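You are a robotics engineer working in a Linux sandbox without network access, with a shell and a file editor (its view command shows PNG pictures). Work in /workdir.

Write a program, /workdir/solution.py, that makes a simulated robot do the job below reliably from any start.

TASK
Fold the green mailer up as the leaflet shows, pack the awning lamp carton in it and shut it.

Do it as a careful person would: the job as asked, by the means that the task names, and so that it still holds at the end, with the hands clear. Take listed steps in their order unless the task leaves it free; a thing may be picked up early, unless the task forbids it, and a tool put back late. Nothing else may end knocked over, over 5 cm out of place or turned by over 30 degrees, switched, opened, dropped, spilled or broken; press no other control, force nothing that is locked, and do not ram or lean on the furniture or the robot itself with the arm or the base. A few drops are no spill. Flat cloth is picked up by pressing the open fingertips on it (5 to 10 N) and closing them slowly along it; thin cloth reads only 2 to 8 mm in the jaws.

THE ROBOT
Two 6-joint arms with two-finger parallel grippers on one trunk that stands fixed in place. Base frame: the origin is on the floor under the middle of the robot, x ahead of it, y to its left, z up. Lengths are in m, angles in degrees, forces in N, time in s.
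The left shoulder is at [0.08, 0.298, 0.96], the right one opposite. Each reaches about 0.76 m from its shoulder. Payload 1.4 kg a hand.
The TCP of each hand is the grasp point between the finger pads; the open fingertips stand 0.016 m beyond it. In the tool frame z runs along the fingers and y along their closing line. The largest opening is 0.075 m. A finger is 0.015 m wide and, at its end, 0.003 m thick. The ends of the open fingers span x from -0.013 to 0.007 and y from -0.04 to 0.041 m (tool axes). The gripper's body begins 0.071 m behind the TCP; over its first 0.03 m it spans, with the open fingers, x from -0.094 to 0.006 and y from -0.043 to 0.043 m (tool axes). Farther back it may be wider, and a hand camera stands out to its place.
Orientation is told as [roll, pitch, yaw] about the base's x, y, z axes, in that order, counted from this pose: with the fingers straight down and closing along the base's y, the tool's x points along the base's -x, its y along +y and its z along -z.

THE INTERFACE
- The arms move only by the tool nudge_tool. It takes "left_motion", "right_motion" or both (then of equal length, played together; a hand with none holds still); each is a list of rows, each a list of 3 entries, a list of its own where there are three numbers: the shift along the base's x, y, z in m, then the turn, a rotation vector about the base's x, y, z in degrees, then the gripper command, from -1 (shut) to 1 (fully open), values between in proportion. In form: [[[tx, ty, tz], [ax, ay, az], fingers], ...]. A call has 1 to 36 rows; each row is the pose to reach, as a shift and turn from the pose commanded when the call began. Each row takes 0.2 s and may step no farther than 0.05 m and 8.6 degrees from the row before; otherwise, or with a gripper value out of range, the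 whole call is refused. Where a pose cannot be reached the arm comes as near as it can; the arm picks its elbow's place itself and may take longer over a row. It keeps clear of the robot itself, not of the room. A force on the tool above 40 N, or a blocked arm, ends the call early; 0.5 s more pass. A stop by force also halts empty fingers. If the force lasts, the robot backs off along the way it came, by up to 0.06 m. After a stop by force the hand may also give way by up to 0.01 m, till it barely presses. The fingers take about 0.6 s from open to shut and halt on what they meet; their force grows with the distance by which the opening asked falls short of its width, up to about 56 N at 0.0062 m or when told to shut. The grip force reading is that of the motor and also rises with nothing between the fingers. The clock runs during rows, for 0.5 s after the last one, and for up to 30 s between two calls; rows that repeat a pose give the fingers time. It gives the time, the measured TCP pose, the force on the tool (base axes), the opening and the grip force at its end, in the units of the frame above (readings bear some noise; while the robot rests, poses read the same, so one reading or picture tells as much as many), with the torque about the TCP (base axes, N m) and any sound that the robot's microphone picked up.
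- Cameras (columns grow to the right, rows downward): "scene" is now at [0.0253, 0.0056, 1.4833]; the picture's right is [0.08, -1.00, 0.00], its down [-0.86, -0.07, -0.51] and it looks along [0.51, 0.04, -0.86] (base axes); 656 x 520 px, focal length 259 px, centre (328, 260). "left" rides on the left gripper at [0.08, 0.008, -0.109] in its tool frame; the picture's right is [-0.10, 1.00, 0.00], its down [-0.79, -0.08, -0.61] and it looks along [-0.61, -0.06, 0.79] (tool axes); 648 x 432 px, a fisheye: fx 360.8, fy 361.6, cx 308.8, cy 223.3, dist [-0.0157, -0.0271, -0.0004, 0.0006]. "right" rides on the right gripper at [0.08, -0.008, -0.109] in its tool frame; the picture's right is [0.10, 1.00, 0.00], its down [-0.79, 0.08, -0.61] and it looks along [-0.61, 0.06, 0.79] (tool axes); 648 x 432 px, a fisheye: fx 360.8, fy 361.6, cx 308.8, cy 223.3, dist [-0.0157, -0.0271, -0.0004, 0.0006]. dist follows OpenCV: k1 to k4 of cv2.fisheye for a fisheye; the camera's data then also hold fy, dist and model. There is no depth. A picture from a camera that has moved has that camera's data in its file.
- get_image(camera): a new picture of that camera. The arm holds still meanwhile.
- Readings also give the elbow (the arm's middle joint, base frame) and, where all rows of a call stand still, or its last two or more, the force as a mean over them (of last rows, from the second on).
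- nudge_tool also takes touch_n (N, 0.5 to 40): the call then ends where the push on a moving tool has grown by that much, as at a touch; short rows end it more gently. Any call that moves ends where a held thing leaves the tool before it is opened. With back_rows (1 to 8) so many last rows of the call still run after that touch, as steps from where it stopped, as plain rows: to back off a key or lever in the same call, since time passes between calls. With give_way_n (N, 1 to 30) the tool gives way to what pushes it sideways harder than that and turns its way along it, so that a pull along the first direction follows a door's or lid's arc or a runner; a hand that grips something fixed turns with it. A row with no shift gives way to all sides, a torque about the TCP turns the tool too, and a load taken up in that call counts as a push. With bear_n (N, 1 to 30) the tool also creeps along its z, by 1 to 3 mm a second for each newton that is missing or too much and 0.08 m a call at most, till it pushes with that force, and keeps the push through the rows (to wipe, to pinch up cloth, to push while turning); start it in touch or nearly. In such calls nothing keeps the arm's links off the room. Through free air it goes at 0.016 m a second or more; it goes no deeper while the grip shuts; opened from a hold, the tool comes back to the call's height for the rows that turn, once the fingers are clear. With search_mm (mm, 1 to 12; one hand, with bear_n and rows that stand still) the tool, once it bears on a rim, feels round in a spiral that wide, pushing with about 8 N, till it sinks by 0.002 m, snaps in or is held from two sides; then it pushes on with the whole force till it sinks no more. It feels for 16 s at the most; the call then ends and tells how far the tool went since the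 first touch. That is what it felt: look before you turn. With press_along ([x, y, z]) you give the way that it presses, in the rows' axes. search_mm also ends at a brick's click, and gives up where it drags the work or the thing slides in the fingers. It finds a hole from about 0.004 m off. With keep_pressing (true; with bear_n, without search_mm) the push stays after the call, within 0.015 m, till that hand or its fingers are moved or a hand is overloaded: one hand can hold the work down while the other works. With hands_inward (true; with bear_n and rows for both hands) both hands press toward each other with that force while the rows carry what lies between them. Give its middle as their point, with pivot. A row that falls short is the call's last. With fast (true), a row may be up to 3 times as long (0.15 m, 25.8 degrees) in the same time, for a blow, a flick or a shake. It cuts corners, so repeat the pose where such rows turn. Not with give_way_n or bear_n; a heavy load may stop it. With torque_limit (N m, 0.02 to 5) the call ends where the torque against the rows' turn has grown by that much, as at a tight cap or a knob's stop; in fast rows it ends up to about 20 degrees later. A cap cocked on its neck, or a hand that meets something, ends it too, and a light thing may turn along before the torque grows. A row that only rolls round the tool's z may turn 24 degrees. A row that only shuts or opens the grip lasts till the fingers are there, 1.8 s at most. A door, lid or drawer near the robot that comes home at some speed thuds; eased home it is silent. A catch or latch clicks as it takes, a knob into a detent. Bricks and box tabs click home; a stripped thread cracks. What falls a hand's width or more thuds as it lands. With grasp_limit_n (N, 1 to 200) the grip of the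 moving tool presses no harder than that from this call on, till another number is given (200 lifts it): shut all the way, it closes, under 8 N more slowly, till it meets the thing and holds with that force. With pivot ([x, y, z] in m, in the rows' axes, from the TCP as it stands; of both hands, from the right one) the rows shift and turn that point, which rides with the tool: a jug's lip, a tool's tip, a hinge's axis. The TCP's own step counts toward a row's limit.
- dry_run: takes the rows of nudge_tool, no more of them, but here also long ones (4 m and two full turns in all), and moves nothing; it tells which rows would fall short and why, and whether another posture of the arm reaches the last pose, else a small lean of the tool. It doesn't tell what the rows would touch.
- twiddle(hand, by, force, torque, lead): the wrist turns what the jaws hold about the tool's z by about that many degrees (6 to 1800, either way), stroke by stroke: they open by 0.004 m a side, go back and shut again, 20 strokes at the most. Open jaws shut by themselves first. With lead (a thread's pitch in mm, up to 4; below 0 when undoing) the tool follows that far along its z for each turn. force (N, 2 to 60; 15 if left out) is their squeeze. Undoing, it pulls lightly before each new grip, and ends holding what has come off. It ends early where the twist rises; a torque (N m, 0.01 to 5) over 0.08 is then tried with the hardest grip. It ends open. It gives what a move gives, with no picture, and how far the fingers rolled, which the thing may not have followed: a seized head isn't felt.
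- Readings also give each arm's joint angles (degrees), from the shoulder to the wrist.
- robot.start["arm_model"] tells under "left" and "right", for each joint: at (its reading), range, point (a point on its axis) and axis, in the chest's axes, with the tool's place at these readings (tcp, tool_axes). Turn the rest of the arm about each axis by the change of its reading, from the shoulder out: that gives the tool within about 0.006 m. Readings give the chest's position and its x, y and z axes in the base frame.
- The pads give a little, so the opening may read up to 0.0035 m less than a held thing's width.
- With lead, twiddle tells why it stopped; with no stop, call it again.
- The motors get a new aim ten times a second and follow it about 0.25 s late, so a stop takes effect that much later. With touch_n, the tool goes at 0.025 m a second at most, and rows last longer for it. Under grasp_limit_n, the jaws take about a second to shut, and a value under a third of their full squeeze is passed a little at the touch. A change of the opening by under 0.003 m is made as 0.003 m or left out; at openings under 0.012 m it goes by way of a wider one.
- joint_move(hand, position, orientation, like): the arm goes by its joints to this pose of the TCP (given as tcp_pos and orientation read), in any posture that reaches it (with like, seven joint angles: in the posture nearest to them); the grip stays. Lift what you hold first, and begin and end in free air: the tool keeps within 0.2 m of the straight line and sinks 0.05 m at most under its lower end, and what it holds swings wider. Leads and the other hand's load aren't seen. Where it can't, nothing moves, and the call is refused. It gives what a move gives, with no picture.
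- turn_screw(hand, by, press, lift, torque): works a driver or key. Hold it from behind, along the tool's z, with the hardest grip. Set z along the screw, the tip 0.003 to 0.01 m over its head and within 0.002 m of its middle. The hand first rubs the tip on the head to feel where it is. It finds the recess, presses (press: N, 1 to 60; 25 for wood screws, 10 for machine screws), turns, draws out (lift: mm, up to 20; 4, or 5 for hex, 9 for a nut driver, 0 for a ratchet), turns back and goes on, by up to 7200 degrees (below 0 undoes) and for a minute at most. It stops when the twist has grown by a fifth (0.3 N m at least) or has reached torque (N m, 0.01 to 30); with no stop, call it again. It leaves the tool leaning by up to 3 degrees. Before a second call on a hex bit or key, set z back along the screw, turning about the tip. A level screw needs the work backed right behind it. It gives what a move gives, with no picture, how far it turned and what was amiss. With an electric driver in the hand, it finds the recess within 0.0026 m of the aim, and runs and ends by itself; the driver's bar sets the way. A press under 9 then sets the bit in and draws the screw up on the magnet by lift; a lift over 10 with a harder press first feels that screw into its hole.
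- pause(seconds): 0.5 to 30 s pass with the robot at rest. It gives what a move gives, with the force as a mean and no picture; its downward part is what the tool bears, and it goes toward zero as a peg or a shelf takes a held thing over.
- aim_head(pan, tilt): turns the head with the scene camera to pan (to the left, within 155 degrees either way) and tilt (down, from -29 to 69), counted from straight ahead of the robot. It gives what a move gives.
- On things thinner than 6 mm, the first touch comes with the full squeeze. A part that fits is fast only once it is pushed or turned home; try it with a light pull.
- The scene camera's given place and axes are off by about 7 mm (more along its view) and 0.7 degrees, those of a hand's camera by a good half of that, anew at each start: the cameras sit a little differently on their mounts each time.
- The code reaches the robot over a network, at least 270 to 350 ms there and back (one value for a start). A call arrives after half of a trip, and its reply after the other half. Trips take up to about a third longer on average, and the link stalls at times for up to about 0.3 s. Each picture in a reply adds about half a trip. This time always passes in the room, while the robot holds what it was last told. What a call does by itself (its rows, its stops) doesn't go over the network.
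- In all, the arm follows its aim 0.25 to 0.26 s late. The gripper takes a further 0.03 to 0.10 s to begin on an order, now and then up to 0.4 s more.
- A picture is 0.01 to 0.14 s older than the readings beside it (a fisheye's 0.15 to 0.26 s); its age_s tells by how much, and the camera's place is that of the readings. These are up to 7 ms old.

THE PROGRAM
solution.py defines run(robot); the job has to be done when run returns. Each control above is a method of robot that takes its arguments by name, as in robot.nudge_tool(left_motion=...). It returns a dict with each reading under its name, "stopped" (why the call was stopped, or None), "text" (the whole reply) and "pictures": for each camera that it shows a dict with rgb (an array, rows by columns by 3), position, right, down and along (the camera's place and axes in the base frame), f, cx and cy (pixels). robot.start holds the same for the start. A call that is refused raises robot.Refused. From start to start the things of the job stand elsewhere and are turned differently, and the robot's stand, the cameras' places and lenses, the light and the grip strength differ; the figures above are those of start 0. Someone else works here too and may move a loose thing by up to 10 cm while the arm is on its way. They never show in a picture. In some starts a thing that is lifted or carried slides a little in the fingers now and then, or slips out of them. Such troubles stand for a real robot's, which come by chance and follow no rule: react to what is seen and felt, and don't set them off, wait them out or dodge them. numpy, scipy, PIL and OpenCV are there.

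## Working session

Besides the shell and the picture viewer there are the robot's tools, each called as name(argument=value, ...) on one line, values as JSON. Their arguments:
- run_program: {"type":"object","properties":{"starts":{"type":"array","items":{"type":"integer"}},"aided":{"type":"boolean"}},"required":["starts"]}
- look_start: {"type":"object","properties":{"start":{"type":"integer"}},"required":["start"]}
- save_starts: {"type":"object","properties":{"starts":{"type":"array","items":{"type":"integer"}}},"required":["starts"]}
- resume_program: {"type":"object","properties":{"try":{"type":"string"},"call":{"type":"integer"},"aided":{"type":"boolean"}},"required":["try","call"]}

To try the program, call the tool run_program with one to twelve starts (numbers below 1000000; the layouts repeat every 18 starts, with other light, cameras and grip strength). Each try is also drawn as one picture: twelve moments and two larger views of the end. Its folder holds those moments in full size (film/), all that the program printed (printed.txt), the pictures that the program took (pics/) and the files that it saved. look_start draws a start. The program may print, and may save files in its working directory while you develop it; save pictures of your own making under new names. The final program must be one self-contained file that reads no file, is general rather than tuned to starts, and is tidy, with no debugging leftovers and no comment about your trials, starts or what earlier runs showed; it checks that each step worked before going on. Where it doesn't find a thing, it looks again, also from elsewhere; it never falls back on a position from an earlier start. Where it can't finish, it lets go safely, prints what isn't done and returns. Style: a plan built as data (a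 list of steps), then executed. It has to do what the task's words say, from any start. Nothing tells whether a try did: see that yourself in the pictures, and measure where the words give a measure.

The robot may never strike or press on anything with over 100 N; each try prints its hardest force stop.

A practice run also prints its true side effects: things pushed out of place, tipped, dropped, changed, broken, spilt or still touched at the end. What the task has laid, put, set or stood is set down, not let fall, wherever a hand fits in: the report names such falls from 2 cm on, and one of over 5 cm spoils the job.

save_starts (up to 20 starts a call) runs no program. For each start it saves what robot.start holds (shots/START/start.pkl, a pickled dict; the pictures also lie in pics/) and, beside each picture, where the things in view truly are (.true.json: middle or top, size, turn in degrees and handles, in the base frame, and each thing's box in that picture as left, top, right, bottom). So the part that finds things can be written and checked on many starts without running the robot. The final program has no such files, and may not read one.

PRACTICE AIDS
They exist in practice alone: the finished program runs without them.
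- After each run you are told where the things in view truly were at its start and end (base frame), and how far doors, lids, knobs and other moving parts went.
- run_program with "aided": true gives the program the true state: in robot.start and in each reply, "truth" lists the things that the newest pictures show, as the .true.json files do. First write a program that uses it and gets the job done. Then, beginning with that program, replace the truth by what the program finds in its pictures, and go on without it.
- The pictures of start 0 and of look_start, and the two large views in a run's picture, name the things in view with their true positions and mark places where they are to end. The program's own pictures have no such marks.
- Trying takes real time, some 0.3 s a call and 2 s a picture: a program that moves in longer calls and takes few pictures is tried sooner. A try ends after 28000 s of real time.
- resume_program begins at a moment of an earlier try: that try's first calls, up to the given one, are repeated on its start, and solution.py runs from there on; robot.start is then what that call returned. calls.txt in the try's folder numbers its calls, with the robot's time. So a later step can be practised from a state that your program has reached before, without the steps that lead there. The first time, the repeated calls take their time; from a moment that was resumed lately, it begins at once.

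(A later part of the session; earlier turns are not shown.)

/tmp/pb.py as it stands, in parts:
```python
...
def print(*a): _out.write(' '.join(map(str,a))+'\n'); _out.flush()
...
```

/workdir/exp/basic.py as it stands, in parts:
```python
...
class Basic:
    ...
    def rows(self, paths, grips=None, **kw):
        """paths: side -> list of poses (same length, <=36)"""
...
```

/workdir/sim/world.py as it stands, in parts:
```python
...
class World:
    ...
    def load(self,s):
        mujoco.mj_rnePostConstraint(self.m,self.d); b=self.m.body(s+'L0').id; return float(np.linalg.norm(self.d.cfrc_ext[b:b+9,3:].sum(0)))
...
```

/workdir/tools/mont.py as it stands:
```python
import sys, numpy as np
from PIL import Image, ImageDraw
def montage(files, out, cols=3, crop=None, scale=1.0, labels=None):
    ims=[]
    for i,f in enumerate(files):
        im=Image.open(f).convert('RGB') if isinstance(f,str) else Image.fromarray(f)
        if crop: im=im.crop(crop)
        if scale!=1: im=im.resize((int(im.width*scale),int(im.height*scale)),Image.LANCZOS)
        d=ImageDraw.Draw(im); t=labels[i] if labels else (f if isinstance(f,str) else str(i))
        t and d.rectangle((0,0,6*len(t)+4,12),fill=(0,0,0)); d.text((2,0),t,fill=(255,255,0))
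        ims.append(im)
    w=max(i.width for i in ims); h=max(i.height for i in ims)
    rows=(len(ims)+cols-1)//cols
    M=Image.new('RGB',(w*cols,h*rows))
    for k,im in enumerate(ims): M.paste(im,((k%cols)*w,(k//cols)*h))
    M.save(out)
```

View /workdir/runs/041_start25/film.png

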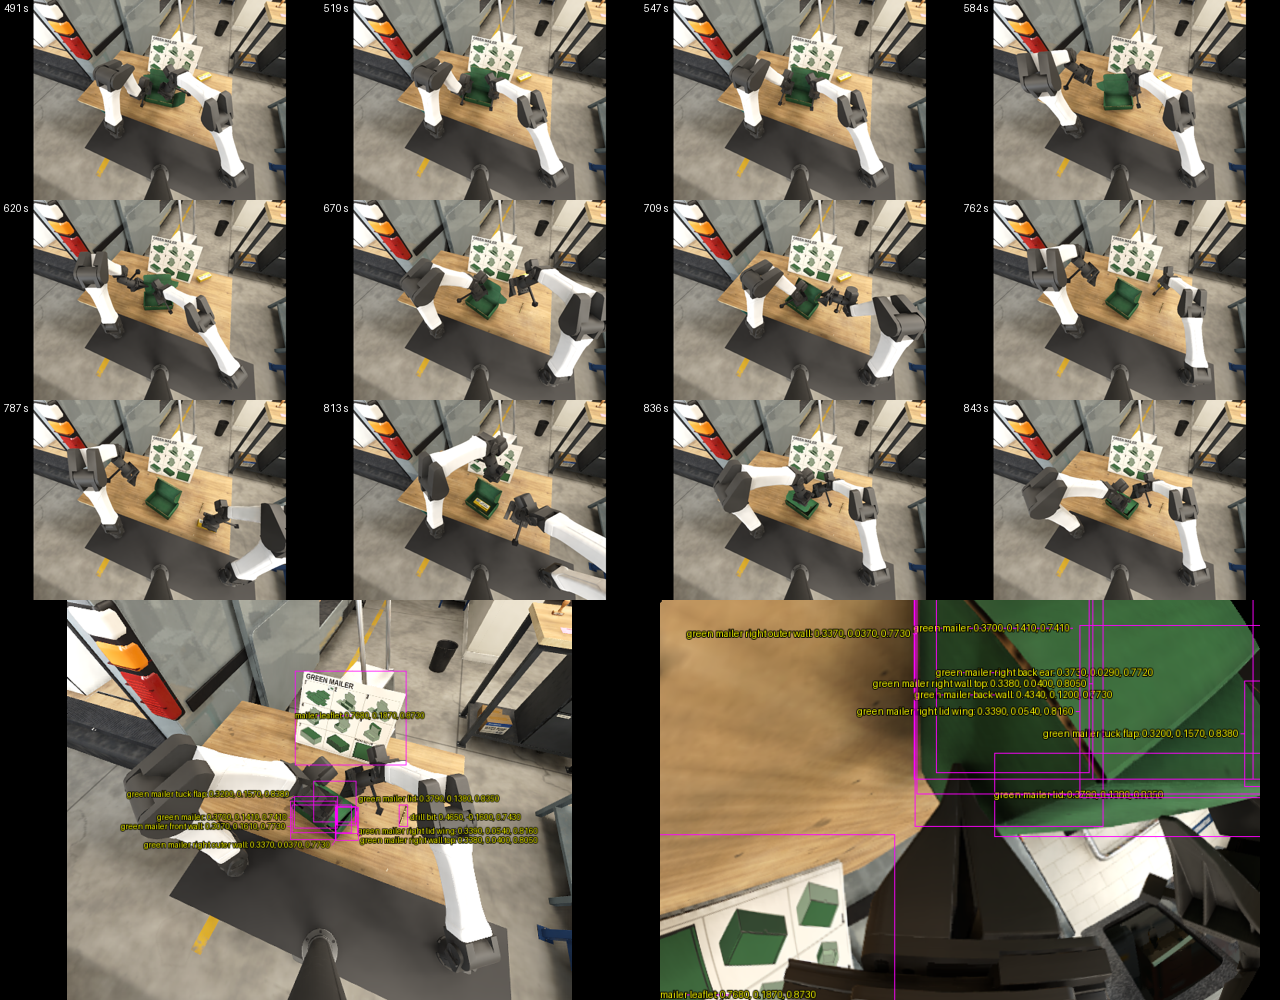

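```bash
cd /workdir
cat src/cam.py src/fit.py src/mount.py src/body.py
```

```text
class View:
    """A picture with its lens; `T` is the camera's pose as the robot reads it."""

    def __init__(self, picture):
        self.rgb = np.asarray(picture["rgb"])
        axes = np.column_stack([picture["right"], picture["down"], picture["along"]])
        self.T = pose(Rotation.from_matrix(axes).as_matrix(), picture["position"])
        self.focal = vec(picture["f"], picture.get("fy", picture["f"]))
        self.centre = vec(picture["cx"], picture["cy"])
        self.dist = np.asarray(picture["dist"]) if picture.get("model") == "fisheye" else None

    def bend(self, angle):
        a2 = angle * angle
        return angle * (1 + a2 * (self.dist[0] + a2 * (self.dist[1] + a2 * (self.dist[2] + a2 * self.dist[3]))))

    def pixels(self, points):
        """Pixels of points that are given in the camera's own frame."""
        if self.dist is None:
            return points[..., :2] / np.maximum(points[..., 2:], 1e-3) * self.focal + self.centre
        r = np.maximum(np.linalg.norm(points[..., :2], axis=-1, keepdims=True), 1e-9)
        angle = np.minimum(np.arctan2(r, points[..., 2:]), 1.45)
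        return points[..., :2] / r * self.bend(angle) * self.focal + self.centre

    def rays(self, pixels):
        """Directions, in the camera's own frame, in which pixels look."""
        xy = (np.asarray(pixels, float) - self.centre) / self.focal
        if self.dist is None:
            d = np.concatenate([xy, np.ones_like(xy[..., :1])], -1)
            return d / np.linalg.norm(d, axis=-1, keepdims=True)
        r = np.maximum(np.linalg.norm(xy, axis=-1, keepdims=True), 1e-9)
        grid = np.linspace(0, 1.45, 300)
        angle = np.interp(r, self.bend(grid), grid)
        return np.concatenate([xy / r * np.sin(angle), np.cos(angle)], -1)


def sample(image, pixels):
    shape = pixels.shape[:-1]
    flat = pixels.reshape(-1, 2).astype(np.float32)
    flat = np.pad(flat, ((0, -len(flat) % 256), (0, 0))).reshape(-1, 256, 2)
    values = cv2.remap(image, flat[..., 0], flat[..., 1], cv2.INTER_LINEAR, borderValue=0)
    return values.reshape(-1, *image.shape[2:])[:int(np.prod(shape))].reshape(*shape, *image.shape[2:])


class Colours:
    """What each pixel of a picture shows: green card, the table's wood, or anything bright enough to be background."""

    def __init__(self, rgb):
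        r, g, b = cv2.split(cv2.GaussianBlur(rgb.astype(np.float32), (0, 0), 0.7))
        over_red, over_blue = (g - r) / (g + r + 12), (g - b) / (g + b + 12)
        self.tint = g - r
        self.green = ((over_red > 0.09) & (over_blue > 0.05) & (over_blue > 0.3 * over_red) & (g > 22)).astype(np.float32)
        self.wood = ((over_red < -0.025) & (over_blue > 0.07) & (r > 70)).astype(np.float32)
        self.clear = np.maximum(self.wood, (over_red < 0.06) & (g > 100))


def silhouette(view, C, placed, names=PANELS):
    """Mask of the mailer as a camera sees it; C takes the mailer's frame to the camera's."""
    mask = np.zeros(view.rgb.shape[:2], np.uint8)
    for name in names:
        ring = apply(C @ placed[name], OUTLINES[name][2])
        if ring[:, 2].max() > 0:
            outline = np.round(np.clip(view.pixels(ring), -3000, 3000) * 8).astype(np.int32)
            cv2.fillPoly(mask, [outline], 1, shift=3)
    return mask.astype(np.float32)


def rim_points(view, C, placed, skip=()):
    """Points of the panels' rims that lie on the silhouette: (panel, point in the flat blank, outward in the picture)."""
    mask, found = silhouette(view, C, placed), []
    for name, (points, outward, _) in OUTLINES.items():
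        if name in skip:
            continue
        T = C @ placed[name]
        sight = inverse(T)[:3, 3] - points
        upper = (sight[:, 2] > 0) ^ (np.sum(sight * outward, 1) > 0)
        points = points + np.outer(np.where(upper, 0.5, -0.5), vec(0, 0, CARD))
        local = apply(T, points)
        at = view.pixels(local)
        along = view.pixels(apply(T, points + 0.001 * np.cross(outward, vec(0, 0, 1)))) - at
        normal = along[:, ::-1] * (1, -1) / (np.linalg.norm(along, axis=1, keepdims=True) + 1e-9)
        normal *= np.sign(np.sum(normal * (view.pixels(apply(T, points + 0.001 * outward)) - at), 1))[:, None]
        seen = (local[:, 2] > 0.25 * np.linalg.norm(local, axis=1)) & (np.linalg.norm(along, axis=1) > 0.1)
        seen &= np.all((at > 3) & (at < np.array(mask.shape[::-1]) - 4), 1)
        for distance in (2.5, 4.5, 7):
            seen &= sample(mask, at + distance * normal) < 0.3
        if seen.any():
            found.append((name, points[seen], normal[seen]))
    return found


def find_edges(colours, at, normal, reach):
    """How far along each normal the card really ends against the background; NaN where that is not seen."""
    steps = np.arange(-reach - 4, reach + 4.5, 1.0)
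    lines = at[:, None] + steps[:, None] * normal[:, None]
    green, clear, tint = (sample(m, lines) for m in (colours.green, colours.clear, colours.tint))
    fall = tint[:, 3:-5] - tint[:, 5:-3]
    valid = (green[:, 1:-7] > 0.5) & (clear[:, 7:-1] > 0.5) & (clear[:, 8:] > 0.5)
    padded = np.pad(fall, ((0, 0), (1, 1)), mode="edge")
    valid &= (fall >= padded[:, :-2]) & (fall >= padded[:, 2:]) & (fall > 6)
    score = np.where(valid, np.minimum(fall, 25) - np.abs(steps[4:-4]) * 12 / reach, -1e3)
    k, rows = score.argmax(1), np.arange(len(at))
    a, b, c = padded[rows, k], padded[rows, k + 1], padded[rows, k + 2]
    offset = steps[4:-4][k] + np.clip(0.5 * (a - c) / np.minimum(a - 2 * b + c, -1e-3), -0.5, 0.5)
    return np.where(valid.any(1), offset, np.nan)


class Fit:
    """Fits parameters, each of spread `sigma` about 0, so that the model's silhouette lies on the card's edges.
    `scenes` lists (view, function of the parameters giving mailer-to-camera); `shape` gives the crease angles."""

    def __init__(self, scenes, shape, sigma, start=None, reaches=(24, 12, 6, 3), skip=()):
        sigma = np.asarray(sigma, float)
        x = np.zeros(len(sigma)) if start is None else np.array(start, float)
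        for view, _ in scenes:
            view.colours = getattr(view, "colours", None) or Colours(view.rgb)
        self.count, self.rms, information = 0, np.inf, np.eye(len(x))
        for reach in reaches:
            placed = fold(shape(x))
            rims = [rim_points(view, camera(x), placed, skip) for view, camera in scenes]
            if not any(rims):
                break

            def project(y):
                moved = fold(shape(y))
                return [view.pixels(apply(camera(y), np.vstack([apply(moved[n], p) for n, p, _ in rim])))
                        for (view, camera), rim in zip(scenes, rims) if rim]

            at, normals = project(x), [np.vstack([r[2] for r in rim]) for rim in rims if rim]
            seen = [view for (view, _), rim in zip(scenes, rims) if rim]
            offset = np.concatenate([find_edges(v.colours, a, n, reach) for v, a, n in zip(seen, at, normals)])
            at, normal, good = np.vstack(at), np.vstack(normals), np.isfinite(offset)
            J = np.column_stack([np.sum((np.vstack(project(x + 1e-3 * d)) - at) * normal, 1) / 1e-3
                                 for d in np.diag(sigma)])[good]
            offset, step = offset[good], np.zeros(len(x))
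            for width in np.geomspace(reach, max(0.6, reach / 8), 6):
                weight = 1 / (1 + ((offset - J @ step) / width) ** 2) ** 2 / (4 * max(1.0, reach / 6) ** 2)
                information = J.T @ (J * weight[:, None]) + np.eye(len(x))
                step = np.linalg.solve(information, J.T @ (weight * offset) - x / sigma)
            x = x + step * sigma
            miss = np.abs(offset - J @ step)
            self.count, self.rms = int((miss < 1.5).sum()), np.sqrt(np.mean(np.minimum(miss, 1.5) ** 2)) if len(miss) else np.inf
        self.x, self.covariance = x, np.linalg.inv(information) * np.outer(sigma, sigma)


def nudged(x, pivot=(0, 0, 0)):
    """A small motion: x[:3] shifts, x[3:6] turns about the pivot."""
    R = turn(x[3:6])
    return pose(R, np.asarray(pivot) - R @ pivot + x[:3])


def best_overlap(view, cameras, placed):
    """Which of several mailer-to-camera poses puts the card on green and its surroundings on wood."""
    view.colours = getattr(view, "colours", None) or Colours(view.rgb)
    rim = rim_points(view, cameras[0], placed)
    if not rim:
        return 0
    points = np.vstack([apply(placed[n], p) for n, p, _ in rim])[::2]
    normal = np.vstack([r[2] for r in rim])[::2]
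    sign = cv2.GaussianBlur(view.colours.green - view.colours.wood, (0, 0), 3)
    at = view.pixels(np.array([apply(C, points) for C in cameras]))
    return int(np.argmax((sample(sign, at - 7 * normal) - sample(sign, at + 7 * normal)).sum(1)))


# A finger's outline as its hand's camera sees it: (x, outward from the pad's face, z) in the tool frame.
FINGER_OUTLINE = np.array([(0.006, 0.025, -0.055), (0.006, 0.0073, -0.0111), (0.006, 0.0025, 0.0159),
                           (0.006, -0.0004, 0.0147), (-0.0076, 0.0002, 0.016), (-0.043, 0.0008, -0.031)])


def nominal_mount(side):
    s = MIRROR[side]
    axes = np.column_stack([(0.0975 * s, 0.995, 0), (-0.7865, 0.077 * s, -0.613), (-0.61, 0.0595 * s, 0.79)])
    return pose(Rotation.from_matrix(axes).as_matrix(), (0.08, -0.0078 * s, -0.1096))


def finger_rim(opening, outline=FINGER_OUTLINE, counts=(10, 12, 4, 5, 20)):
    """Points on both fingers' outlines, with a neighbour farther along each and the side on which the finger lies."""
    starts = np.vstack([np.linspace(a, b, 2 * n + 1)[1::2] for a, b, n in zip(outline, outline[1:], counts)])
    ends = starts + 1e-4 * np.repeat([unit(d) for d in np.diff(outline, axis=0)], counts, axis=0)
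    both = [np.vstack([(p + (0, opening / 2, 0)) * (1, s, 1) for s in (1, -1)]) for p in (starts, ends)]
    return both[0], both[1], np.repeat([1, -1], len(starts))


def fit_mount(view, side, opening):
    """The camera's true pose on its hand, from where it sees the open fingers; also how many edge points agree."""
    light = np.log(cv2.GaussianBlur(view.rgb.astype(np.float32).max(2), (0, 0), 0.8) + 25)
    points, onward, sense = finger_rim(opening)
    sigma = vec(0.004, 0.004, 0.004, 0.007, 0.007, 0.007)

    def project(x, p=points):
        return view.pixels(apply(inverse(nominal_mount(side) @ nudged(x)), p))

    along = project(np.zeros(6), onward) - project(np.zeros(6))
    normal = along[:, ::-1] * (1, -1) * -sense[:, None] / np.linalg.norm(along, axis=1, keepdims=True)
    across = np.arange(-0.012, 0.0121, 0.0015)
    trials = [vec(a, b, c, 0, 0, 0) for a in across for b in across for c in across[::2]]
    at = np.array([project(x) for x in trials])
    x = trials[np.argmax(np.minimum(sample(light, at + 4 * normal) - sample(light, at - 4 * normal), 0.4).sum(1))]
    for reach in (8, 4, 3):
        at, steps = project(x), np.arange(-reach - 1, reach + 1.1, 0.25)
        profile = np.exp(sample(light, at[:, None] + steps[:, None] * normal[:, None]))
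        rise = profile[:, 8:] - profile[:, :-8]
        offset, good = steps[4:-4][rise.argmax(1)], rise.max(1) > 10
        J = np.column_stack([np.sum((project(x + 1e-3 * d) - at) * normal, 1) / 1e-3 for d in np.diag(sigma)])
        step = np.zeros(6)
        for width in (reach, 2, 1, 1):
            weight = good / (1 + ((offset - J @ step) / width) ** 2) ** 2
            step = np.linalg.solve(J.T @ (J * weight[:, None]) + np.eye(6), J.T @ (weight * offset) - x / sigma)
        x = x + step * sigma
    return nominal_mount(side) @ nudged(x), int(np.sum(good & (np.abs(offset - J @ step) < 1)))


# An arm as balls: (frame, centre, radius). Frames: finger (y from the pad's face), tool, wrist link, forearm.
BALLS = [("finger", (0, 0.001, 0.012), 0.007), ("finger", (-0.002, 0.003, -0.009), 0.011),
         ("finger", (-0.034, 0.012, -0.036), 0.012), ("finger", (-0.087, 0.017, -0.062), 0.012),
         ("finger", (0, 0.016, -0.053), 0.012), ("finger", (-0.06, 0.014, -0.05), 0.012),
         ("finger", (-0.016, 0.007, -0.02), 0.01), ("tool", (-0.003, 0.036, -0.075), 0.012),
         ("tool", (-0.003, -0.036, -0.075), 0.012), ("tool", (-0.085, 0.036, -0.08), 0.012),
         ("tool", (-0.085, -0.036, -0.08), 0.012), ("tool", (-0.044, 0, -0.112), 0.033),
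         ("tool", (-0.044, 0, -0.168), 0.036), ("tool", (-0.09, 0, -0.102), 0.016), ("tool", (0.012, 0, -0.116), 0.013),
         ("tool", (0.05, 0, -0.116), 0.013), ("tool", (0.089, 0, -0.12), 0.021), ("wrist", (0.074, 0, 0), 0.036),
         ("wrist", (0.071, 0, 0.025), 0.034), ("wrist", (0.005, 0, 0.072), 0.053), ("forearm", (-0.06, 0, -0.023), 0.035),
         ("forearm", (-0.13, 0, -0.035), 0.038), ("forearm", (-0.2, 0, -0.05), 0.04)]
PLATFORM = vec(-0.3, -0.436, 0.784), vec(0.158, 0.436, 0.865)
BALL_FRAME = np.array([{"wrist": 1, "forearm": 2}.get(f, 0) for f, _, _ in BALLS] + [0] * 7)
BALL_CENTRE = np.array([c for _, c, _ in BALLS] + [vec(*c) * (1, -1, 1) for _, c, _ in BALLS[:7]])
BALL_RADIUS = np.array([r for _, _, r in BALLS + BALLS[:7]])
BALL_SPREAD = np.outer([0.5] * 7 + [0] * (len(BALLS) - 7) + [-0.5] * 7, vec(0, 1, 0))
WORKING = np.where(BALL_SPREAD[:, 1] == 0, 0, np.where(BALL_CENTRE[:, 2] < -0.03, 0.006, 1))


def balls(side, q, opening):
    T, points, _ = chain(side, q)
    frames = np.array([T, pose(rz(q[0]) @ ry(q[1:4].sum()), points[4]), pose(rz(q[0]) @ ry(q[1:3].sum()), points[3])])
    F = frames[BALL_FRAME]
    return np.einsum("nij,nj->ni", F[:, :3, :3], BALL_CENTRE + opening * BALL_SPREAD) + F[:, :3, 3]


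def body_clearance(side, centres):
    """Room between an arm's balls and the robot's platform and that arm's own foot."""
    outside = np.maximum(PLATFORM[0] - centres, centres - PLATFORM[1])
    platform = np.linalg.norm(np.maximum(outside, 0), axis=1) + np.minimum(outside.max(1), 0)
    foot = np.linalg.norm(centres[:, :2] - arm_base(side)[:2], axis=1) - 0.08 + 9 * (centres[:, 2] > 1.03)
    return (np.minimum(platform, foot) - BALL_RADIUS).min()


def arm_clearance(a, b):
    return (np.linalg.norm(a[:, None] - b, axis=2) - BALL_RADIUS[:, None] - BALL_RADIUS).min()
```

```bash
cd /workdir; cat src/kin.py; wc -l sim/*.py; cat sim/run.py; grep -n "def " sim/*.py | cut -c1-170
```

```text
import time

import cv2
import numpy as np
from scipy import ndimage
from scipy.optimize import least_squares
from scipy.spatial.transform import Rotation

SIDES = ("left", "right")
MIRROR = {"left": -1.0, "right": 1.0}
DOWN = np.diag([-1.0, 1.0, -1.0])
WRIST_TO_TCP = np.array([0.044, 0.0, 0.1663])
UPPER_ARM, FOREARM, FOREARM_BEND, WRIST_LINK = 0.264, np.hypot(0.245, 0.06), np.arctan2(0.06, 0.245), 0.074
JOINT_LOW = np.radians([-148, -88, -88, -178, -88, -118])
JOINT_HIGH = np.radians([148, 118, 85, -2, 88, 118])


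def vec(*values):
    return np.array(values, float)


def unit(v):
    return np.asarray(v, float) / np.linalg.norm(v)


def rx(a):
    c, s = np.cos(a), np.sin(a)
    return np.array([[1, 0, 0], [0, c, -s], [0, s, c]])


def ry(a):
    c, s = np.cos(a), np.sin(a)
    return np.array([[c, 0, s], [0, 1, 0], [-s, 0, c]])


def rz(a):
    c, s = np.cos(a), np.sin(a)
    return np.array([[c, -s, 0], [s, c, 0], [0, 0, 1]])


def turn(rotvec):
    return cv2.Rodrigues(np.asarray(rotvec, float))[0]


def rotvec(R):
    return Rotation.from_matrix(R).as_rotvec()


def pose(R=np.eye(3), p=(0, 0, 0)):
    T = np.eye(4)
    T[:3, :3], T[:3, 3] = R, p
    return T


def inverse(T):
    return pose(T[:3, :3].T, -T[:3, :3].T @ T[:3, 3])


def apply(T, points):
    return np.asarray(points, float) @ T[:3, :3].T + T[:3, 3]


def blend(A, B, t):
    return pose(turn(t * rotvec(B[:3, :3] @ A[:3, :3].T)) @ A[:3, :3], (1 - t) * A[:3, 3] + t * B[:3, 3])


def gap(A, B):
    """Distance and angle between two poses."""
    return np.linalg.norm(A[:3, 3] - B[:3, 3]), np.linalg.norm(rotvec(B[:3, :3] @ A[:3, :3].T))


def arm_base(side):
    return vec(0.06, -0.3 * MIRROR[side], 0.96)


def chain(side, q):
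    """Tool pose, and a point on and the direction of each joint's axis."""
    R0 = rz(q[0])
    R1, R2, R3 = R0 @ ry(q[1]), R0 @ ry(q[1] + q[2]), R0 @ ry(q[1] + q[2] + q[3])
    R4 = R3 @ rx(-q[4])
    R5 = R4 @ rz(-q[5]) @ DOWN
    shoulder = arm_base(side) + 0.02 * R0[:, 0]
    elbow = shoulder + UPPER_ARM * R1[:, 2]
    wrist = elbow + R2 @ vec(0.245, 0, 0.06)
    centre = wrist - WRIST_LINK * R3[:, 2]
    points = np.array([arm_base(side), shoulder, elbow, wrist, centre, centre])
    axes = np.array([R0[:, 2], R0[:, 1], R0[:, 1], R0[:, 1], -R3[:, 0], -R4[:, 2]])
    return pose(R5, centre + R5 @ WRIST_TO_TCP), points, axes


def forward(side, q):
    return chain(side, q)[0]


def jacobian(side, q):
    T, points, axes = chain(side, q)
    return np.vstack([np.cross(axes, T[:3, 3] - points).T, axes.T])


def solve(side, T):
    """Joint angles for a tool pose, and the room (rad) left to the nearest limit; below 0: out of reach."""
    centre = T[:3, 3] - T[:3, :3] @ WRIST_TO_TCP - arm_base(side)
    yaw = np.arctan2(centre[1], centre[0])
    M = rz(-yaw) @ T[:3, :3] @ DOWN
    pitch = np.arctan2(M[0, 2], M[2, 2])
    swing = np.arcsin(np.clip(M[1, 2], -1, 1))
    roll = -np.arctan2(M[1, 0], M[1, 1])
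    r = np.hypot(centre[0], centre[1]) - 0.02 + WRIST_LINK * np.sin(pitch)
    h = centre[2] + WRIST_LINK * np.cos(pitch)
    c = (r * r + h * h - UPPER_ARM ** 2 - FOREARM ** 2) / (2 * UPPER_ARM * FOREARM)
    bend = np.arccos(np.clip(c, -1, 1))
    shoulder = np.arctan2(r, h) - np.arctan2(FOREARM * np.sin(bend), UPPER_ARM + FOREARM * np.cos(bend))
    elbow = bend - np.pi / 2 + FOREARM_BEND
    q = vec(yaw, shoulder, elbow, pitch - shoulder - elbow, swing, roll)
    room = min((q - JOINT_LOW).min(), (JOINT_HIGH - q).min(), bend - 0.25 if c < 1 else 0.75 - c)
    return q, room


def read_pose(reply, side):
    R = Rotation.from_euler("xyz", reply[side + "_orientation"], degrees=True).as_matrix() @ DOWN
    return pose(R, reply[side + "_tcp_pos"])


def read_joints(reply, side):
    a, s = np.radians(reply[side + "_joint angles"]), MIRROR[side]
    return vec(s * a[0], a[1], a[3] - np.pi / 2, a[4] - np.pi / 2, s * (a[5] - np.pi / 2), s * a[6])


def aim(pointing, back):
    """Tool axes: z along `pointing`, x (the camera's side) as near to `back` as can be."""
    z = unit(pointing)
    x = unit(np.asarray(back, float) - np.dot(back, z) * z)
    return np.column_stack([x, np.cross(z, x), z])
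   15 sim/run.py
  204 sim/world.py
  219 total
"""usage: run.py prog.py start [k=v ...]"""
import sys,time,os
sys.path[:0]=['/workdir/sim','/workdir/tools']
from world import *
from mont import montage
def trial(prog,start,out=None,extra={},**par):
    W=World(start,**par); out=out or f'/tmp/sim{start}'; os.makedirs(out,exist_ok=True); src=open(prog).read(); os.chdir(out)
    G={'SIM':W,**extra}; exec(compile(src,prog,'exec'),G); W.job=G['run'](W); return W,G
if __name__=='__main__':
    par={k:(v if k in('st','arm') else eval(v)) for k,v in (a.split('=',1) for a in sys.argv[3:])}; t=time.time(); par.setdefault('film',1); par.setdefault('blind',1); keep=par.pop('keep',20)
    if 'st' in par: par['angles']=json.load(open('/workdir/sim/states.json'))[str(par.pop('st'))]
    W,G=trial(os.path.abspath(sys.argv[1]),int(sys.argv[2]),**par)
    print(open('log.txt').read()); print('sim',round(W.d.time),'real',round(time.time()-t),{k:round(v,2) for k,v in W.P.items() if k in('k','mu_f','mu_c','sett')})
    if W.film: montage([f for _,f in W.film][-keep:],'/workdir/out/film.png',cols=4,labels=[l for l,_ in W.film][-keep:])
    if getattr(W,'cuts',None): montage(W.cuts[-35:],'/workdir/out/cut.png',cols=7,labels=['']*35)
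sim/run.py:6:def trial(prog,start,out=None,extra={},**par):
sim/world.py:9:def S(a): return ' '.join(f'{x:.6g}' for x in np.ravel(a))
sim/world.py:10:def slab(rows): return np.array([(x,y,z) for z,x0,x1,y0,y1 in rows for x in (x0,x1) for y in (y0,y1)])
sim/world.py:11:def boxv(c,h): return np.array(c)+np.array([(a,b,d) for a in(-1,1) for b in(-1,1) for d in(-1,1)])*h
sim/world.py:12:def cyl(a,b,r,n=10):
sim/world.py:15:def layout(i):
sim/world.py:22:    def __init__(self,start,aided=True,seed=None,place=None,angles={},**par):
sim/world.py:27:        def geom(name,V,colour,attr): self.meshes.append(f'<mesh name="{name}" vertex="{S(V)}"/>'); self.look[name]=(V,colour); return f'<geom name="{name
sim/world.py:28:        def panel(n):
sim/world.py:34:        def arm(s):
sim/world.py:36:            def g(V,a=A,c=dark): k[0]+=1; return geom(f'{s}{k[0]}',V,c,a)
sim/world.py:37:            def J(i,pos,ax,mass): return f'<body name="{s}L{i}" pos="{S(pos)}" gravcomp="1"><inertial pos="0 0 0" mass="{mass}" diaginertia="1e-3 1e-3 1e-
sim/world.py:43:        def loose(n,t,half,mass,col): return f'<body name="{n}" pos="{t["centre"][0]} {t["centre"][1]} {0.7435+half[2]}" euler="0 0 {t["yaw"]}"><freejoint
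sim/world.py:74:    def off(self,s,q): return self.dq[s]+self.wob[s]@np.sin(q)
sim/world.py:75:    def body(self,n): b=self.d.body(n); return pose(b.xmat.reshape(3,3),b.xpos)
sim/world.py:76:    def q(self,s): t=self.d.qpos[self.aq[s]:self.aq[s]+6]; return t-self.off(s,t-self.dq[s])
sim/world.py:77:    def opening(self,s): return float(self.d.qpos[self.aq[s]+6:self.aq[s]+8].sum())
sim/world.py:78:    def angles(self): return dict(zip(self.names,np.degrees(self.d.qpos[self.qa])))
sim/world.py:79:    def tick(self):
sim/world.py:95:    def wait(self,t):
sim/world.py:97:    def note(self,t): self.events.append(f'{self.d.time:.0f}s call {self.calls}: {t}')
sim/world.py:98:    def wrench(self,s): q=self.q(s); J=jacobian(s,q); return -np.linalg.solve(J@J.T+1e-5*np.eye(6),J@(KP*(self.aim[s]-q)))
sim/world.py:99:    def load(self,s):
sim/world.py:101:    def contacts(self):
sim/world.py:107:    def reply(self,stopped,text=''):
sim/world.py:114:            def thing(n,T,h): return dict(name=n,centre=apply(T,(0,0,h)).tolist(),yaw=np.degrees(np.arctan2(T[1,0],T[0,0])),tilt=round(np.degrees(np.arcc
sim/world.py:117:    def shortfall(self,P,G):
sim/world.py:126:    def nudge_tool(self,left_motion=None,right_motion=None,grasp_limit_n=None):
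sim/world.py:161:    def pause(self,seconds):
sim/world.py:165:    def aim_head(self,pan,tilt):
sim/world.py:167:    def get_image(self,camera): self.calls+=1; self.wait(0.25); r={k:v for k,v in self.reply(None).items() if k in('truth','text','stopped')}; r['picture
sim/world.py:168:    def picture(self,c):
sim/world.py:173:    def render(self,T,rays,hide=()):
sim/world.py:176:        def cast(d,n,b):
sim/world.py:187:    def shot(self,eye=(-.35,-.45,.4),size=(330,250),f=420,at=(0,0.03,0.05)):
sim/world.py:191:    def section(self,axis,centre,sides,names,scale=900):
sim/world.py:194:        def px(P): return np.column_stack([(P[:,axis]-centre)*scale+w/2,h-8-P[:,2]*scale])
sim/world.py:195:        def draw(V,c): cv2.polylines(img,[cv2.convexHull(np.int32(px(V)*8))],True,c,1,cv2.LINE_AA,3)
```

```bash
cd /workdir; sed -n '13,26p;41,73p;107,186p' sim/world.py | cut -c1-420
```

```text
    a,b=vec(*a),vec(*b); R=aim(b-a,(0.3,0.9,0.2)); ring=np.array([R@vec(np.cos(t),np.sin(t),0)*r for t in np.arange(n)*2*np.pi/n]); return np.vstack([a+ring,b+ring])
FINGER=[slab([(0.016,-.0076,.006,0,.0025),(-.0111,-.026,.006,0,.0073)]),slab([(-.0111,-.026,.006,.0002,.0073),(-.033,-.045,.006,.0008,.016)]),slab([(-.033,-.045,.006,.0008,.016),(-.055,-.075,.006,.001,.025),(-.07,-.094,.006,.001,.027)])]
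def layout(i):
    T={}
    for c in ['scene','left','right']:
        for t in json.load(open(f'/workdir/shots/{i%18}/pics/000_{c}.true.json'))['things']: T[t['name']]=t
    return T
class World:
    class Refused(Exception): pass
    def __init__(self,start,aided=True,seed=None,place=None,angles={},**par):
        rng=self.rng=np.random.default_rng(start if seed is None else seed); self.aided=aided
        P=self.P=dict(k=rng.uniform(.8,1.3),mu_f=rng.uniform(.48,.62),mu_c=rng.uniform(.42,.5),neg=-175,limit=175,sett=rng.uniform(.58,.6),offs=1.0,imp=10,noslip=3,click=12,mass=0.48); P.update(par)
        self.start0=pickle.load(open(f'/workdir/shots/{start%18}/start.pkl','rb')); L=layout(start)
        m=L['green mailer']; x,y,yaw=place or (*m['centre'][:2],m['yaw']); self.meshes=[]; self.look={}
                +J(3,(.245,0,.06),'0 1 0',.5)+g(cyl((0,-.035,0),(0,.035,0),.03))+g(cyl((.04,0,-.074),(.092,0,-.074),.029))+J(4,(0,0,-.074),'-1 0 0',.3)+J(5,(0,0,0),'0 0 -1',.3)
                +f'<body name="{s}T" pos="{S(DOWN@WRIST_TO_TCP)}" quat="0 0 1 0" gravcomp="1"><inertial pos="-0.04 0 -0.1" mass="0.3" diaginertia="5e-4 5e-4 5e-4"/>'+hand+F+'</body>'*7)
        def loose(n,t,half,mass,col): return f'<body name="{n}" pos="{t["centre"][0]} {t["centre"][1]} {0.7435+half[2]}" euler="0 0 {t["yaw"]}"><freejoint name="{n}"/>'+geom(n,boxv((0,0,0),half),col,f'mass="{mass}" friction="0.5"')+'</body>'
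        if place: L['awning lamp carton']=dict(zip(('centre','yaw'),(P.get('carton',(.5,-.25)),P.get('cyaw',20))))
        things=loose('carton',L['awning lamp carton'],(.065,.026,.016),.08,(225,200,60))
        if 'drill bit' in L: things+=loose('bit',L['drill bit'],(.052,.003,.003),.02,(90,70,40))
        self.look['table']=(boxv((.5,.05,.72),(.42,.7,.02)),(205,168,120)); self.look['platform']=(boxv((-.05,0,.825),(.195,.42,.027)),(50,50,52))
        foot={**{k:.62 for k in (5,6,8,9,11,14)},10:.64,**{k:.66 for k in (7,12,13,16)},1:2}.get(start%18,.73); self.foot=foot; self.leaflet=json.load(open('/workdir/sim/leaflets.json')).get(str(start%18),(foot,.2,-90))
        things+=geom('leaflet',boxv((0,.002,.15),(.21,.002,.15))@(rz(np.radians(self.leaflet[2]))@rx(np.radians(-30))).T+(*self.leaflet[:2],.74),(235,235,228),'friction="0.4" contype="1" conaffinity="7"')
        bodies=panel('floor')+arm('left')+arm('right')
        xml=f'''<mujoco><option timestep="0.002" cone="elliptic" impratio="{P['imp']}" integrator="implicitfast" noslip_iterations="{P['noslip']}"><flag multiccd="enable"/></option>
<default><geom solref="0.005 1" solimp="0.95 0.99 0.001"/></default><asset>{''.join(self.meshes)}</asset><worldbody><geom name="table" type="plane" size="2 2 0.1" pos="0 0 0.74" friction="{P['mu_c']}"/>{bodies}{things}</worldbody>
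<contact>{''.join(f'<pair geom1="table" geom2="{s}{k}" friction="1 1 0.003 0.0001 0.0001" solref="0.005 1" solimp="0.95 0.99 0.001"/>' for s in SIDES for k in (1,4))}{''.join(f'<exclude body1="{s} outer" body2="{s} inner"/>' for s in SIDES)}</contact>
<equality>{'<weld body1="floor" solref="0.01 1"/>' if P.get('weld') else ''}{''.join(f'<joint joint1="{s}F0" joint2="{s}F1" solref="0.005 1" solimp="0.99 0.999 0.001"/>' for s in SIDES)}</equality>
<actuator>{''.join(f'<position joint="{s}J{i}" kp="{KP[i]}"/>' for s in SIDES for i in range(6))}{''.join(f'<position joint="{s}F{i}" kp="18000" forcelimited="true" forcerange="-56 56"/>' for s in SIDES for i in range(2))}</actuator></mujoco>'''
        m=self.m=mujoco.MjModel.from_xml_string(xml); d=self.d=mujoco.MjData(m)
        a=m.joint('floor').dofadr[0]; m.dof_armature[a:a+6]=P.get('arm',1)*vec(.15,.15,.15,1e-3,1e-3,1e-3); mujoco.mj_setConst(m,d)
        self.names=[n for n in PANELS if n!='floor']; self.jid=np.array([m.joint(n).id for n in self.names]); self.qa=m.jnt_qposadr[self.jid]; da=m.jnt_dofadr[self.jid]
        self.K=np.array([LENGTH[n.split()[-1]]*(P.get('kk',1.4) if ' ' not in n else 1) for n in self.names])*P['k']; m.jnt_stiffness[self.jid]=self.K; m.dof_damping[da]=self.K*0.03; m.dof_frictionloss[da]=self.K*np.radians(P.get('band',5))
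        self.set=np.zeros(len(self.names)); self.latched={s:False for s in SIDES}
        for n,a in angles.items(): i=self.names.index(n); d.qpos[self.qa[i]]=self.set[i]=np.radians(a); self.set[i]=np.radians(min(a,46)) if n=='back' else self.set[i]
        self.aq={s:m.joint(s+'J0').qposadr[0] for s in SIDES}; self.cmd={}; self.aim={}; self.goal={}; self.grip={}; self.limit={}; self.gpos={}; self.dq={}; self.wob={}; self.mount={}; self.camerr={}
        for k,s in enumerate(SIDES):
            self.dq[s]=np.radians(rng.normal(0,1,6)*[1,.7,.9,1.8,2.5,3])*P['offs']; self.wob[s]=rng.normal(0,1,(6,6))*np.radians(.25)*P['offs']
            self.cmd[s]=read_pose(self.start0,s); q=self.q0=solve(s,self.cmd[s])[0]; self.aim[s]=q.copy(); self.goal[s]=q.copy(); d.qpos[self.aq[s]:self.aq[s]+6]=q+self.off(s,q); d.qpos[self.aq[s]+6:self.aq[s]+8]=.0375
            self.grip[s]=self.gpos[s]=.075; self.limit[s]=56
            self.mount[s]=inverse(self.cmd[s])@View(self.start0['pictures'][s]).T; self.camerr[s]=pose(turn(rng.normal(0,.004,3)*P['offs']),rng.normal(0,.002,3)*P['offs'])
        self.camerr['scene']=pose(turn(rng.normal(0,.007,3)*P['offs']),rng.normal(0,.004,3)*P['offs']); self.head=list(self.start0['head pan, tilt']); self.sceneT=View(self.start0['pictures']['scene']).T
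        self.events=[]; self.film=[]; self.rays={}; self.calls=0; self.hard=0; self.touched=set(); self.sound=[]; self.ontick=None; self.peak=np.zeros(len(self.names))
        self.planes={}
        for n,(V,c) in self.look.items(): e=np.unique(ConvexHull(V).equations.round(6),axis=0); self.planes[n]=(e,V.mean(0),np.linalg.norm(V-V.mean(0),axis=1).max(),vec(*c))
        self.wait(0.3); self.d.time=0; self.origin={n:self.body(n) for n in ('carton','bit') if n in self.look}
        self.start=self.reply(None); self.start['pictures']={c:self.picture(c) for c in ('scene','left','right')}
    def reply(self,stopped,text=''):
        r=dict(stopped=stopped,text=text+' '.join(self.sound),time_s=round(self.d.time,1)); self.sound=[]; r['head pan, tilt']=list(self.head)
        for k,s in enumerate(SIDES):
            q=self.q(s); T=forward(s,q); W=self.wrench(s); g=MIRROR[s]; a=np.degrees(q)
            r.update({s+'_tcp_pos':T[:3,3].round(4).tolist(),s+'_orientation':Rotation.from_matrix(T[:3,:3]@DOWN).as_euler('xyz',degrees=True).round(1).tolist(),s+'_wrist_force':W[:3].round(1).tolist(),s+'_moment':W[3:].round(2).tolist(),
                s+'_opening':round(max(0,self.opening(s)),4),s+'_gripper_force':round(max(0,-self.d.actuator_force[12+2*k]),1),s+'_joint angles':np.round([g*a[0],a[1],0,a[2]+90,a[3]+90,g*a[4]+90,g*a[5]],1).tolist()})
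        if self.aided:
            def thing(n,T,h): return dict(name=n,centre=apply(T,(0,0,h)).tolist(),yaw=np.degrees(np.arctan2(T[1,0],T[0,0])),tilt=round(np.degrees(np.arccos(min(1,T[2,2])))))
            r['truth']=[thing('green mailer',self.body('floor'),CARD/2),thing('awning lamp carton',self.body('carton'),0)]+[dict(name='green mailer '+LONG[n],now=round(a,1)) for n,a in self.angles().items()]
        r['pictures']={}; return r
    def shortfall(self,P,G):
        Q={}
        for s in SIDES:
            Q[s],room=solve(s,P[s])
            if room<-0.003: return Q,f'{s}: out of reach {np.degrees(Q[s]).round()}'
        B={s:balls(s,Q[s],G[s]) for s in SIDES}
        for s in SIDES:
            if body_clearance(s,B[s])<0: return Q,f"{s}: the arm would meet the robot's body"
        return Q,('the arm would meet the other arm' if arm_clearance(B['left'],B['right'])<-0.005 else None)
    def nudge_tool(self,left_motion=None,right_motion=None,grasp_limit_n=None):
        M={s:r for s,r in zip(SIDES,(left_motion,right_motion)) if r}; n=len(next(iter(M.values()))); self.calls+=1
        assert 1<=n<=36 and all(len(r)==n for r in M.values())
        C=dict(self.cmd); rows={s:[pose(turn(np.radians(a))@C[s][:3,:3],C[s][:3,3]+t) for t,a,g in r] for s,r in M.items()}
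        for s in M:
            for A,B in zip([C[s]]+rows[s],rows[s]):
                dd,a=gap(A,B)
                if dd>0.0501 or a>np.radians(8.61): raise self.Refused('row too long')
            if any(abs(g)>1 for _,_,g in M[s]): raise self.Refused('gripper value')
            if grasp_limit_n: self.limit[s]=grasp_limit_n
        self.wait(0.18); stopped=None; text=''; short=[]; G0={s:self.opening(s) for s in SIDES}
        for i in range(n):
            P={s:rows[s][i] if s in M else C[s] for s in SIDES}; only=all(gap(P[s],self.cmd[s])[0]<1e-6 and gap(P[s],self.cmd[s])[1]<1e-5 for s in M); changed=False
            for s in M: g=(M[s][i][2]+1)*0.0375; changed|=abs(g-self.grip[s])>1e-4; self.grip[s]=g
            Q,why=self.shortfall(P,G0)
            if why:
                short.append(i+1); reason=why
                Q={s:np.clip(Q[s],JOINT_LOW,JOINT_HIGH) if 'reach' in why and s in Q else self.goal[s] for s in SIDES}; P={s:forward(s,Q[s]) if s in M else P[s] for s in SIDES}
            A=dict(self.goal); self.cmd=P; steps=max(10,int(max(np.abs(Q[s]-A[s]).max() for s in M)/0.025))
            for k in range(steps+(80 if only and changed else 0)):
                if k>=steps and all(abs(self.d.qvel[self.m.joint(s+'F0').dofadr[0]])<0.003 for s in M): break
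                for s in M: self.goal[s]=A[s]+(Q[s]-A[s])*min(1,(k+1)/steps)
                self.tick()
                if k%5==4:
                    for s in M:
                        F=self.load(s); lag=gap(forward(s,self.aim[s]),forward(s,self.q(s)))[0]; slow=np.abs(self.d.qvel[self.m.joint(s+'J0').dofadr[0]:][:6]).max()<0.2; self.hard=max(self.hard,F); self.lag=max(getattr(self,'lag',0),lag); F=min(F,np.linalg.norm(self.wrench(s)[:3])+5)
                        if F>38 or (slow and np.abs(self.aim[s]-self.q(s)).max()>0.265): stopped=f'stopped in row {i+1} ({s}): {F:.0f} N, lag {lag:.3f} '+' '.join(f'{a}|{b}:{f:.0f}' for (a,b),f in sorted(self.contacts().items(),key=lambda x:-x[1])[:5]).replace('left','L').replace('right','R')+f' W{self.wrench(s).round(1)}'
                    if stopped: break
            if stopped:
                self.note(stopped)
                for s in SIDES: self.goal[s]=self.q(s); self.cmd[s]=forward(s,self.goal[s])
                break
            if short: break
        if short: text=''.join(f"{s} hand out of reach, approached as far as the arm can: rows {', '.join(map(str,short))} ({reason})\n" for s in M)
        self.wait(0.5); r=self.reply(stopped,text+(stopped or '')); self.wait(0.18); return r
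    def pause(self,seconds):
        self.calls+=1; self.wait(min(seconds,3)+0.35); self.d.time+=max(0,seconds-3); th=self.d.qpos[self.qa]
        if seconds>3: c=(self.P['sett']+0.075*min(1,seconds/30))*(th-np.radians(15)); self.set=np.where((th>0.3)&(self.set>0),np.maximum(self.set,c),self.set)
        return self.reply(None)
    def aim_head(self,pan,tilt):
        self.calls+=1; H=lambda p,t: pose(rz(np.radians(p))@ry(np.radians(t)),(0,0,1.51)); self.sceneT=H(pan,tilt)@inverse(H(*self.head))@self.sceneT; self.head=[pan,tilt]; self.wait(1); return self.reply(None)
    def get_image(self,camera): self.calls+=1; self.wait(0.25); r={k:v for k,v in self.reply(None).items() if k in('truth','text','stopped')}; r['pictures']={camera:self.picture(camera)}; self.wait(0.25); return r
    def picture(self,c):
        p=dict(self.start0['pictures'][c]); T=self.sceneT if c=='scene' else forward(c,self.q(c))@self.mount[c]; p.update(position=T[:3,3],right=T[:3,0],down=T[:3,1],along=T[:3,2])
        if c not in self.rays: h,w=p['rgb'].shape[:2]; self.rays[c]=View(p).rays(np.dstack(np.meshgrid(np.arange(w),np.arange(h)))).astype(np.float32)
        if self.P.get('blind'): p['rgb']=p['rgb']*0; return p
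        p['rgb']=self.render((T if c=='scene' else self.body(c+'T')@self.mount[c])@self.camerr[c],self.rays[c],hide=(c+'10',c+'11') if c!='scene' else ()); return p
    def render(self,T,rays,hide=()):
        h,w=rays.shape[:2]; D=rays.reshape(-1,3); depth=np.full(len(D),9,np.float32); img=np.full((len(D),3),150,np.float32); sun=unit((-.3,.35,1))
        coarse=rays[4::8,4::8]; cell=(np.minimum(np.arange(h)//8,coarse.shape[0]-1)[:,None]*coarse.shape[1]+np.minimum(np.arange(w)//8,coarse.shape[1]-1)).ravel(); coarse=coarse.reshape(-1,3)
        def cast(d,n,b):
            a=d@n.T; t=b/np.where(np.abs(a)<1e-9,1e-9,a); enter=np.where(a<0,t,-9); k=enter.argmax(1); t0=enter[np.arange(len(k)),k]; return t0,k,(t0<np.where(a>=0,t,9).min(1))&(t0>0.004)
        for name,(e,c,r,col) in self.planes.items():
            if name in hide: continue
            B=np.eye(4) if name in('table','platform') else self.body(self.m.body(self.m.geom(name).bodyid[0]).name); C=inverse(B)@T
            n=(e[:,:3]@C[:3,:3]).astype(np.float32); b=(-e[:,3]-e[:,:3]@C[:3,3]).astype(np.float32); far=np.linalg.norm(c-C[:3,3])+r
            fat=b+np.float32(far*0.03); idx=np.flatnonzero((cast(coarse,n,fat)[2]|(fat.min()>-0.005))[cell])
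            if not len(idx): continue
            t,k,hit=cast(D[idx],n,b); hit&=t<depth[idx]; N=e[:,:3]@B[:3,:3].T
            depth[idx[hit]]=t[hit]; img[idx[hit]]=(col*(0.55+0.45*np.maximum(N@sun,0)+0.1*N[:,0]**2)[:,None])[k[hit]]
        return np.clip(cv2.GaussianBlur(img.reshape(h,w,3),(0,0),0.7),0,255).astype(np.uint8)
```

```bash
cd /workdir; cat tools/mont.py; ls -la runs/027*/log.pkl runs/035*/log.pkl runs/041*/log.pkl runs/036_start108/log.pkl; cat > tools/looks.py <<'E'
import pickle,sys,numpy as np
sys.path.insert(0,'/workdir/tools')
def looks(run):
    """groups of consecutive picture calls that include a hand picture"""
    L=pickle.load(open(f'/workdir/runs/{run}/log.pkl','rb'))['log']; out=[]; cur={}; last=None
    for e in L:
        p=e['r'].get('pictures') or {}
        if p and 'left_opening' not in e['r']: cur.update(p); own=list(p)[0]; E=e
        else:
            if len(cur)>1 or (cur and 'scene' not in cur): out.append(dict(pics=cur,own=own,e=E,reply=last))
            cur={}
            if 'left_opening' in e['r']: last=e['r']
    return out
if __name__=='__main__':
    from mont import montage
    import cv2
    K=[k for r in sys.argv[2:] for k in looks(r)]
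    print(len(K))
    montage([cv2.resize(np.asarray(k['pics'][k['own'] if sys.argv[1]=='own' else 'scene']['rgb']),(324,216),interpolation=cv2.INTER_AREA) if sys.argv[1]=='own' else cv2.resize(np.asarray(k['pics']['scene']['rgb'])[110:330,220:460],(300,275)) for k in K],'/workdir/out/m.png',cols=6,labels=[f"{k['e']['call']} {k['own']}" for k in K])
E
python3 tools/looks.py own 035_start25 041_start25
```

```text
import sys, numpy as np
from PIL import Image, ImageDraw
def montage(files, out, cols=3, crop=None, scale=1.0, labels=None):
    ims=[]
    for i,f in enumerate(files):
        im=Image.open(f).convert('RGB') if isinstance(f,str) else Image.fromarray(f)
        if crop: im=im.crop(crop)
        if scale!=1: im=im.resize((int(im.width*scale),int(im.height*scale)),Image.LANCZOS)
        d=ImageDraw.Draw(im); t=labels[i] if labels else (f if isinstance(f,str) else str(i))
        t and d.rectangle((0,0,6*len(t)+4,12),fill=(0,0,0)); d.text((2,0),t,fill=(255,255,0))
        ims.append(im)
    w=max(i.width for i in ims); h=max(i.height for i in ims)
    rows=(len(ims)+cols-1)//cols
    M=Image.new('RGB',(w*cols,h*rows))
    for k,im in enumerate(ims): M.paste(im,((k%cols)*w,(k//cols)*h))
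    M.save(out)
-rw-r--r-- 1 agent agent 71643570 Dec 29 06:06 runs/035_start25/log.pkl
-rw-r--r-- 1 agent agent  2745494 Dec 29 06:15 runs/036_start108/log.pkl
-rw-r--r-- 1 agent agent 88468419 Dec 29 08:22 runs/041_start25/log.pkl
29ls: cannot access 'runs/027*/log.pkl': No such file or directory
```

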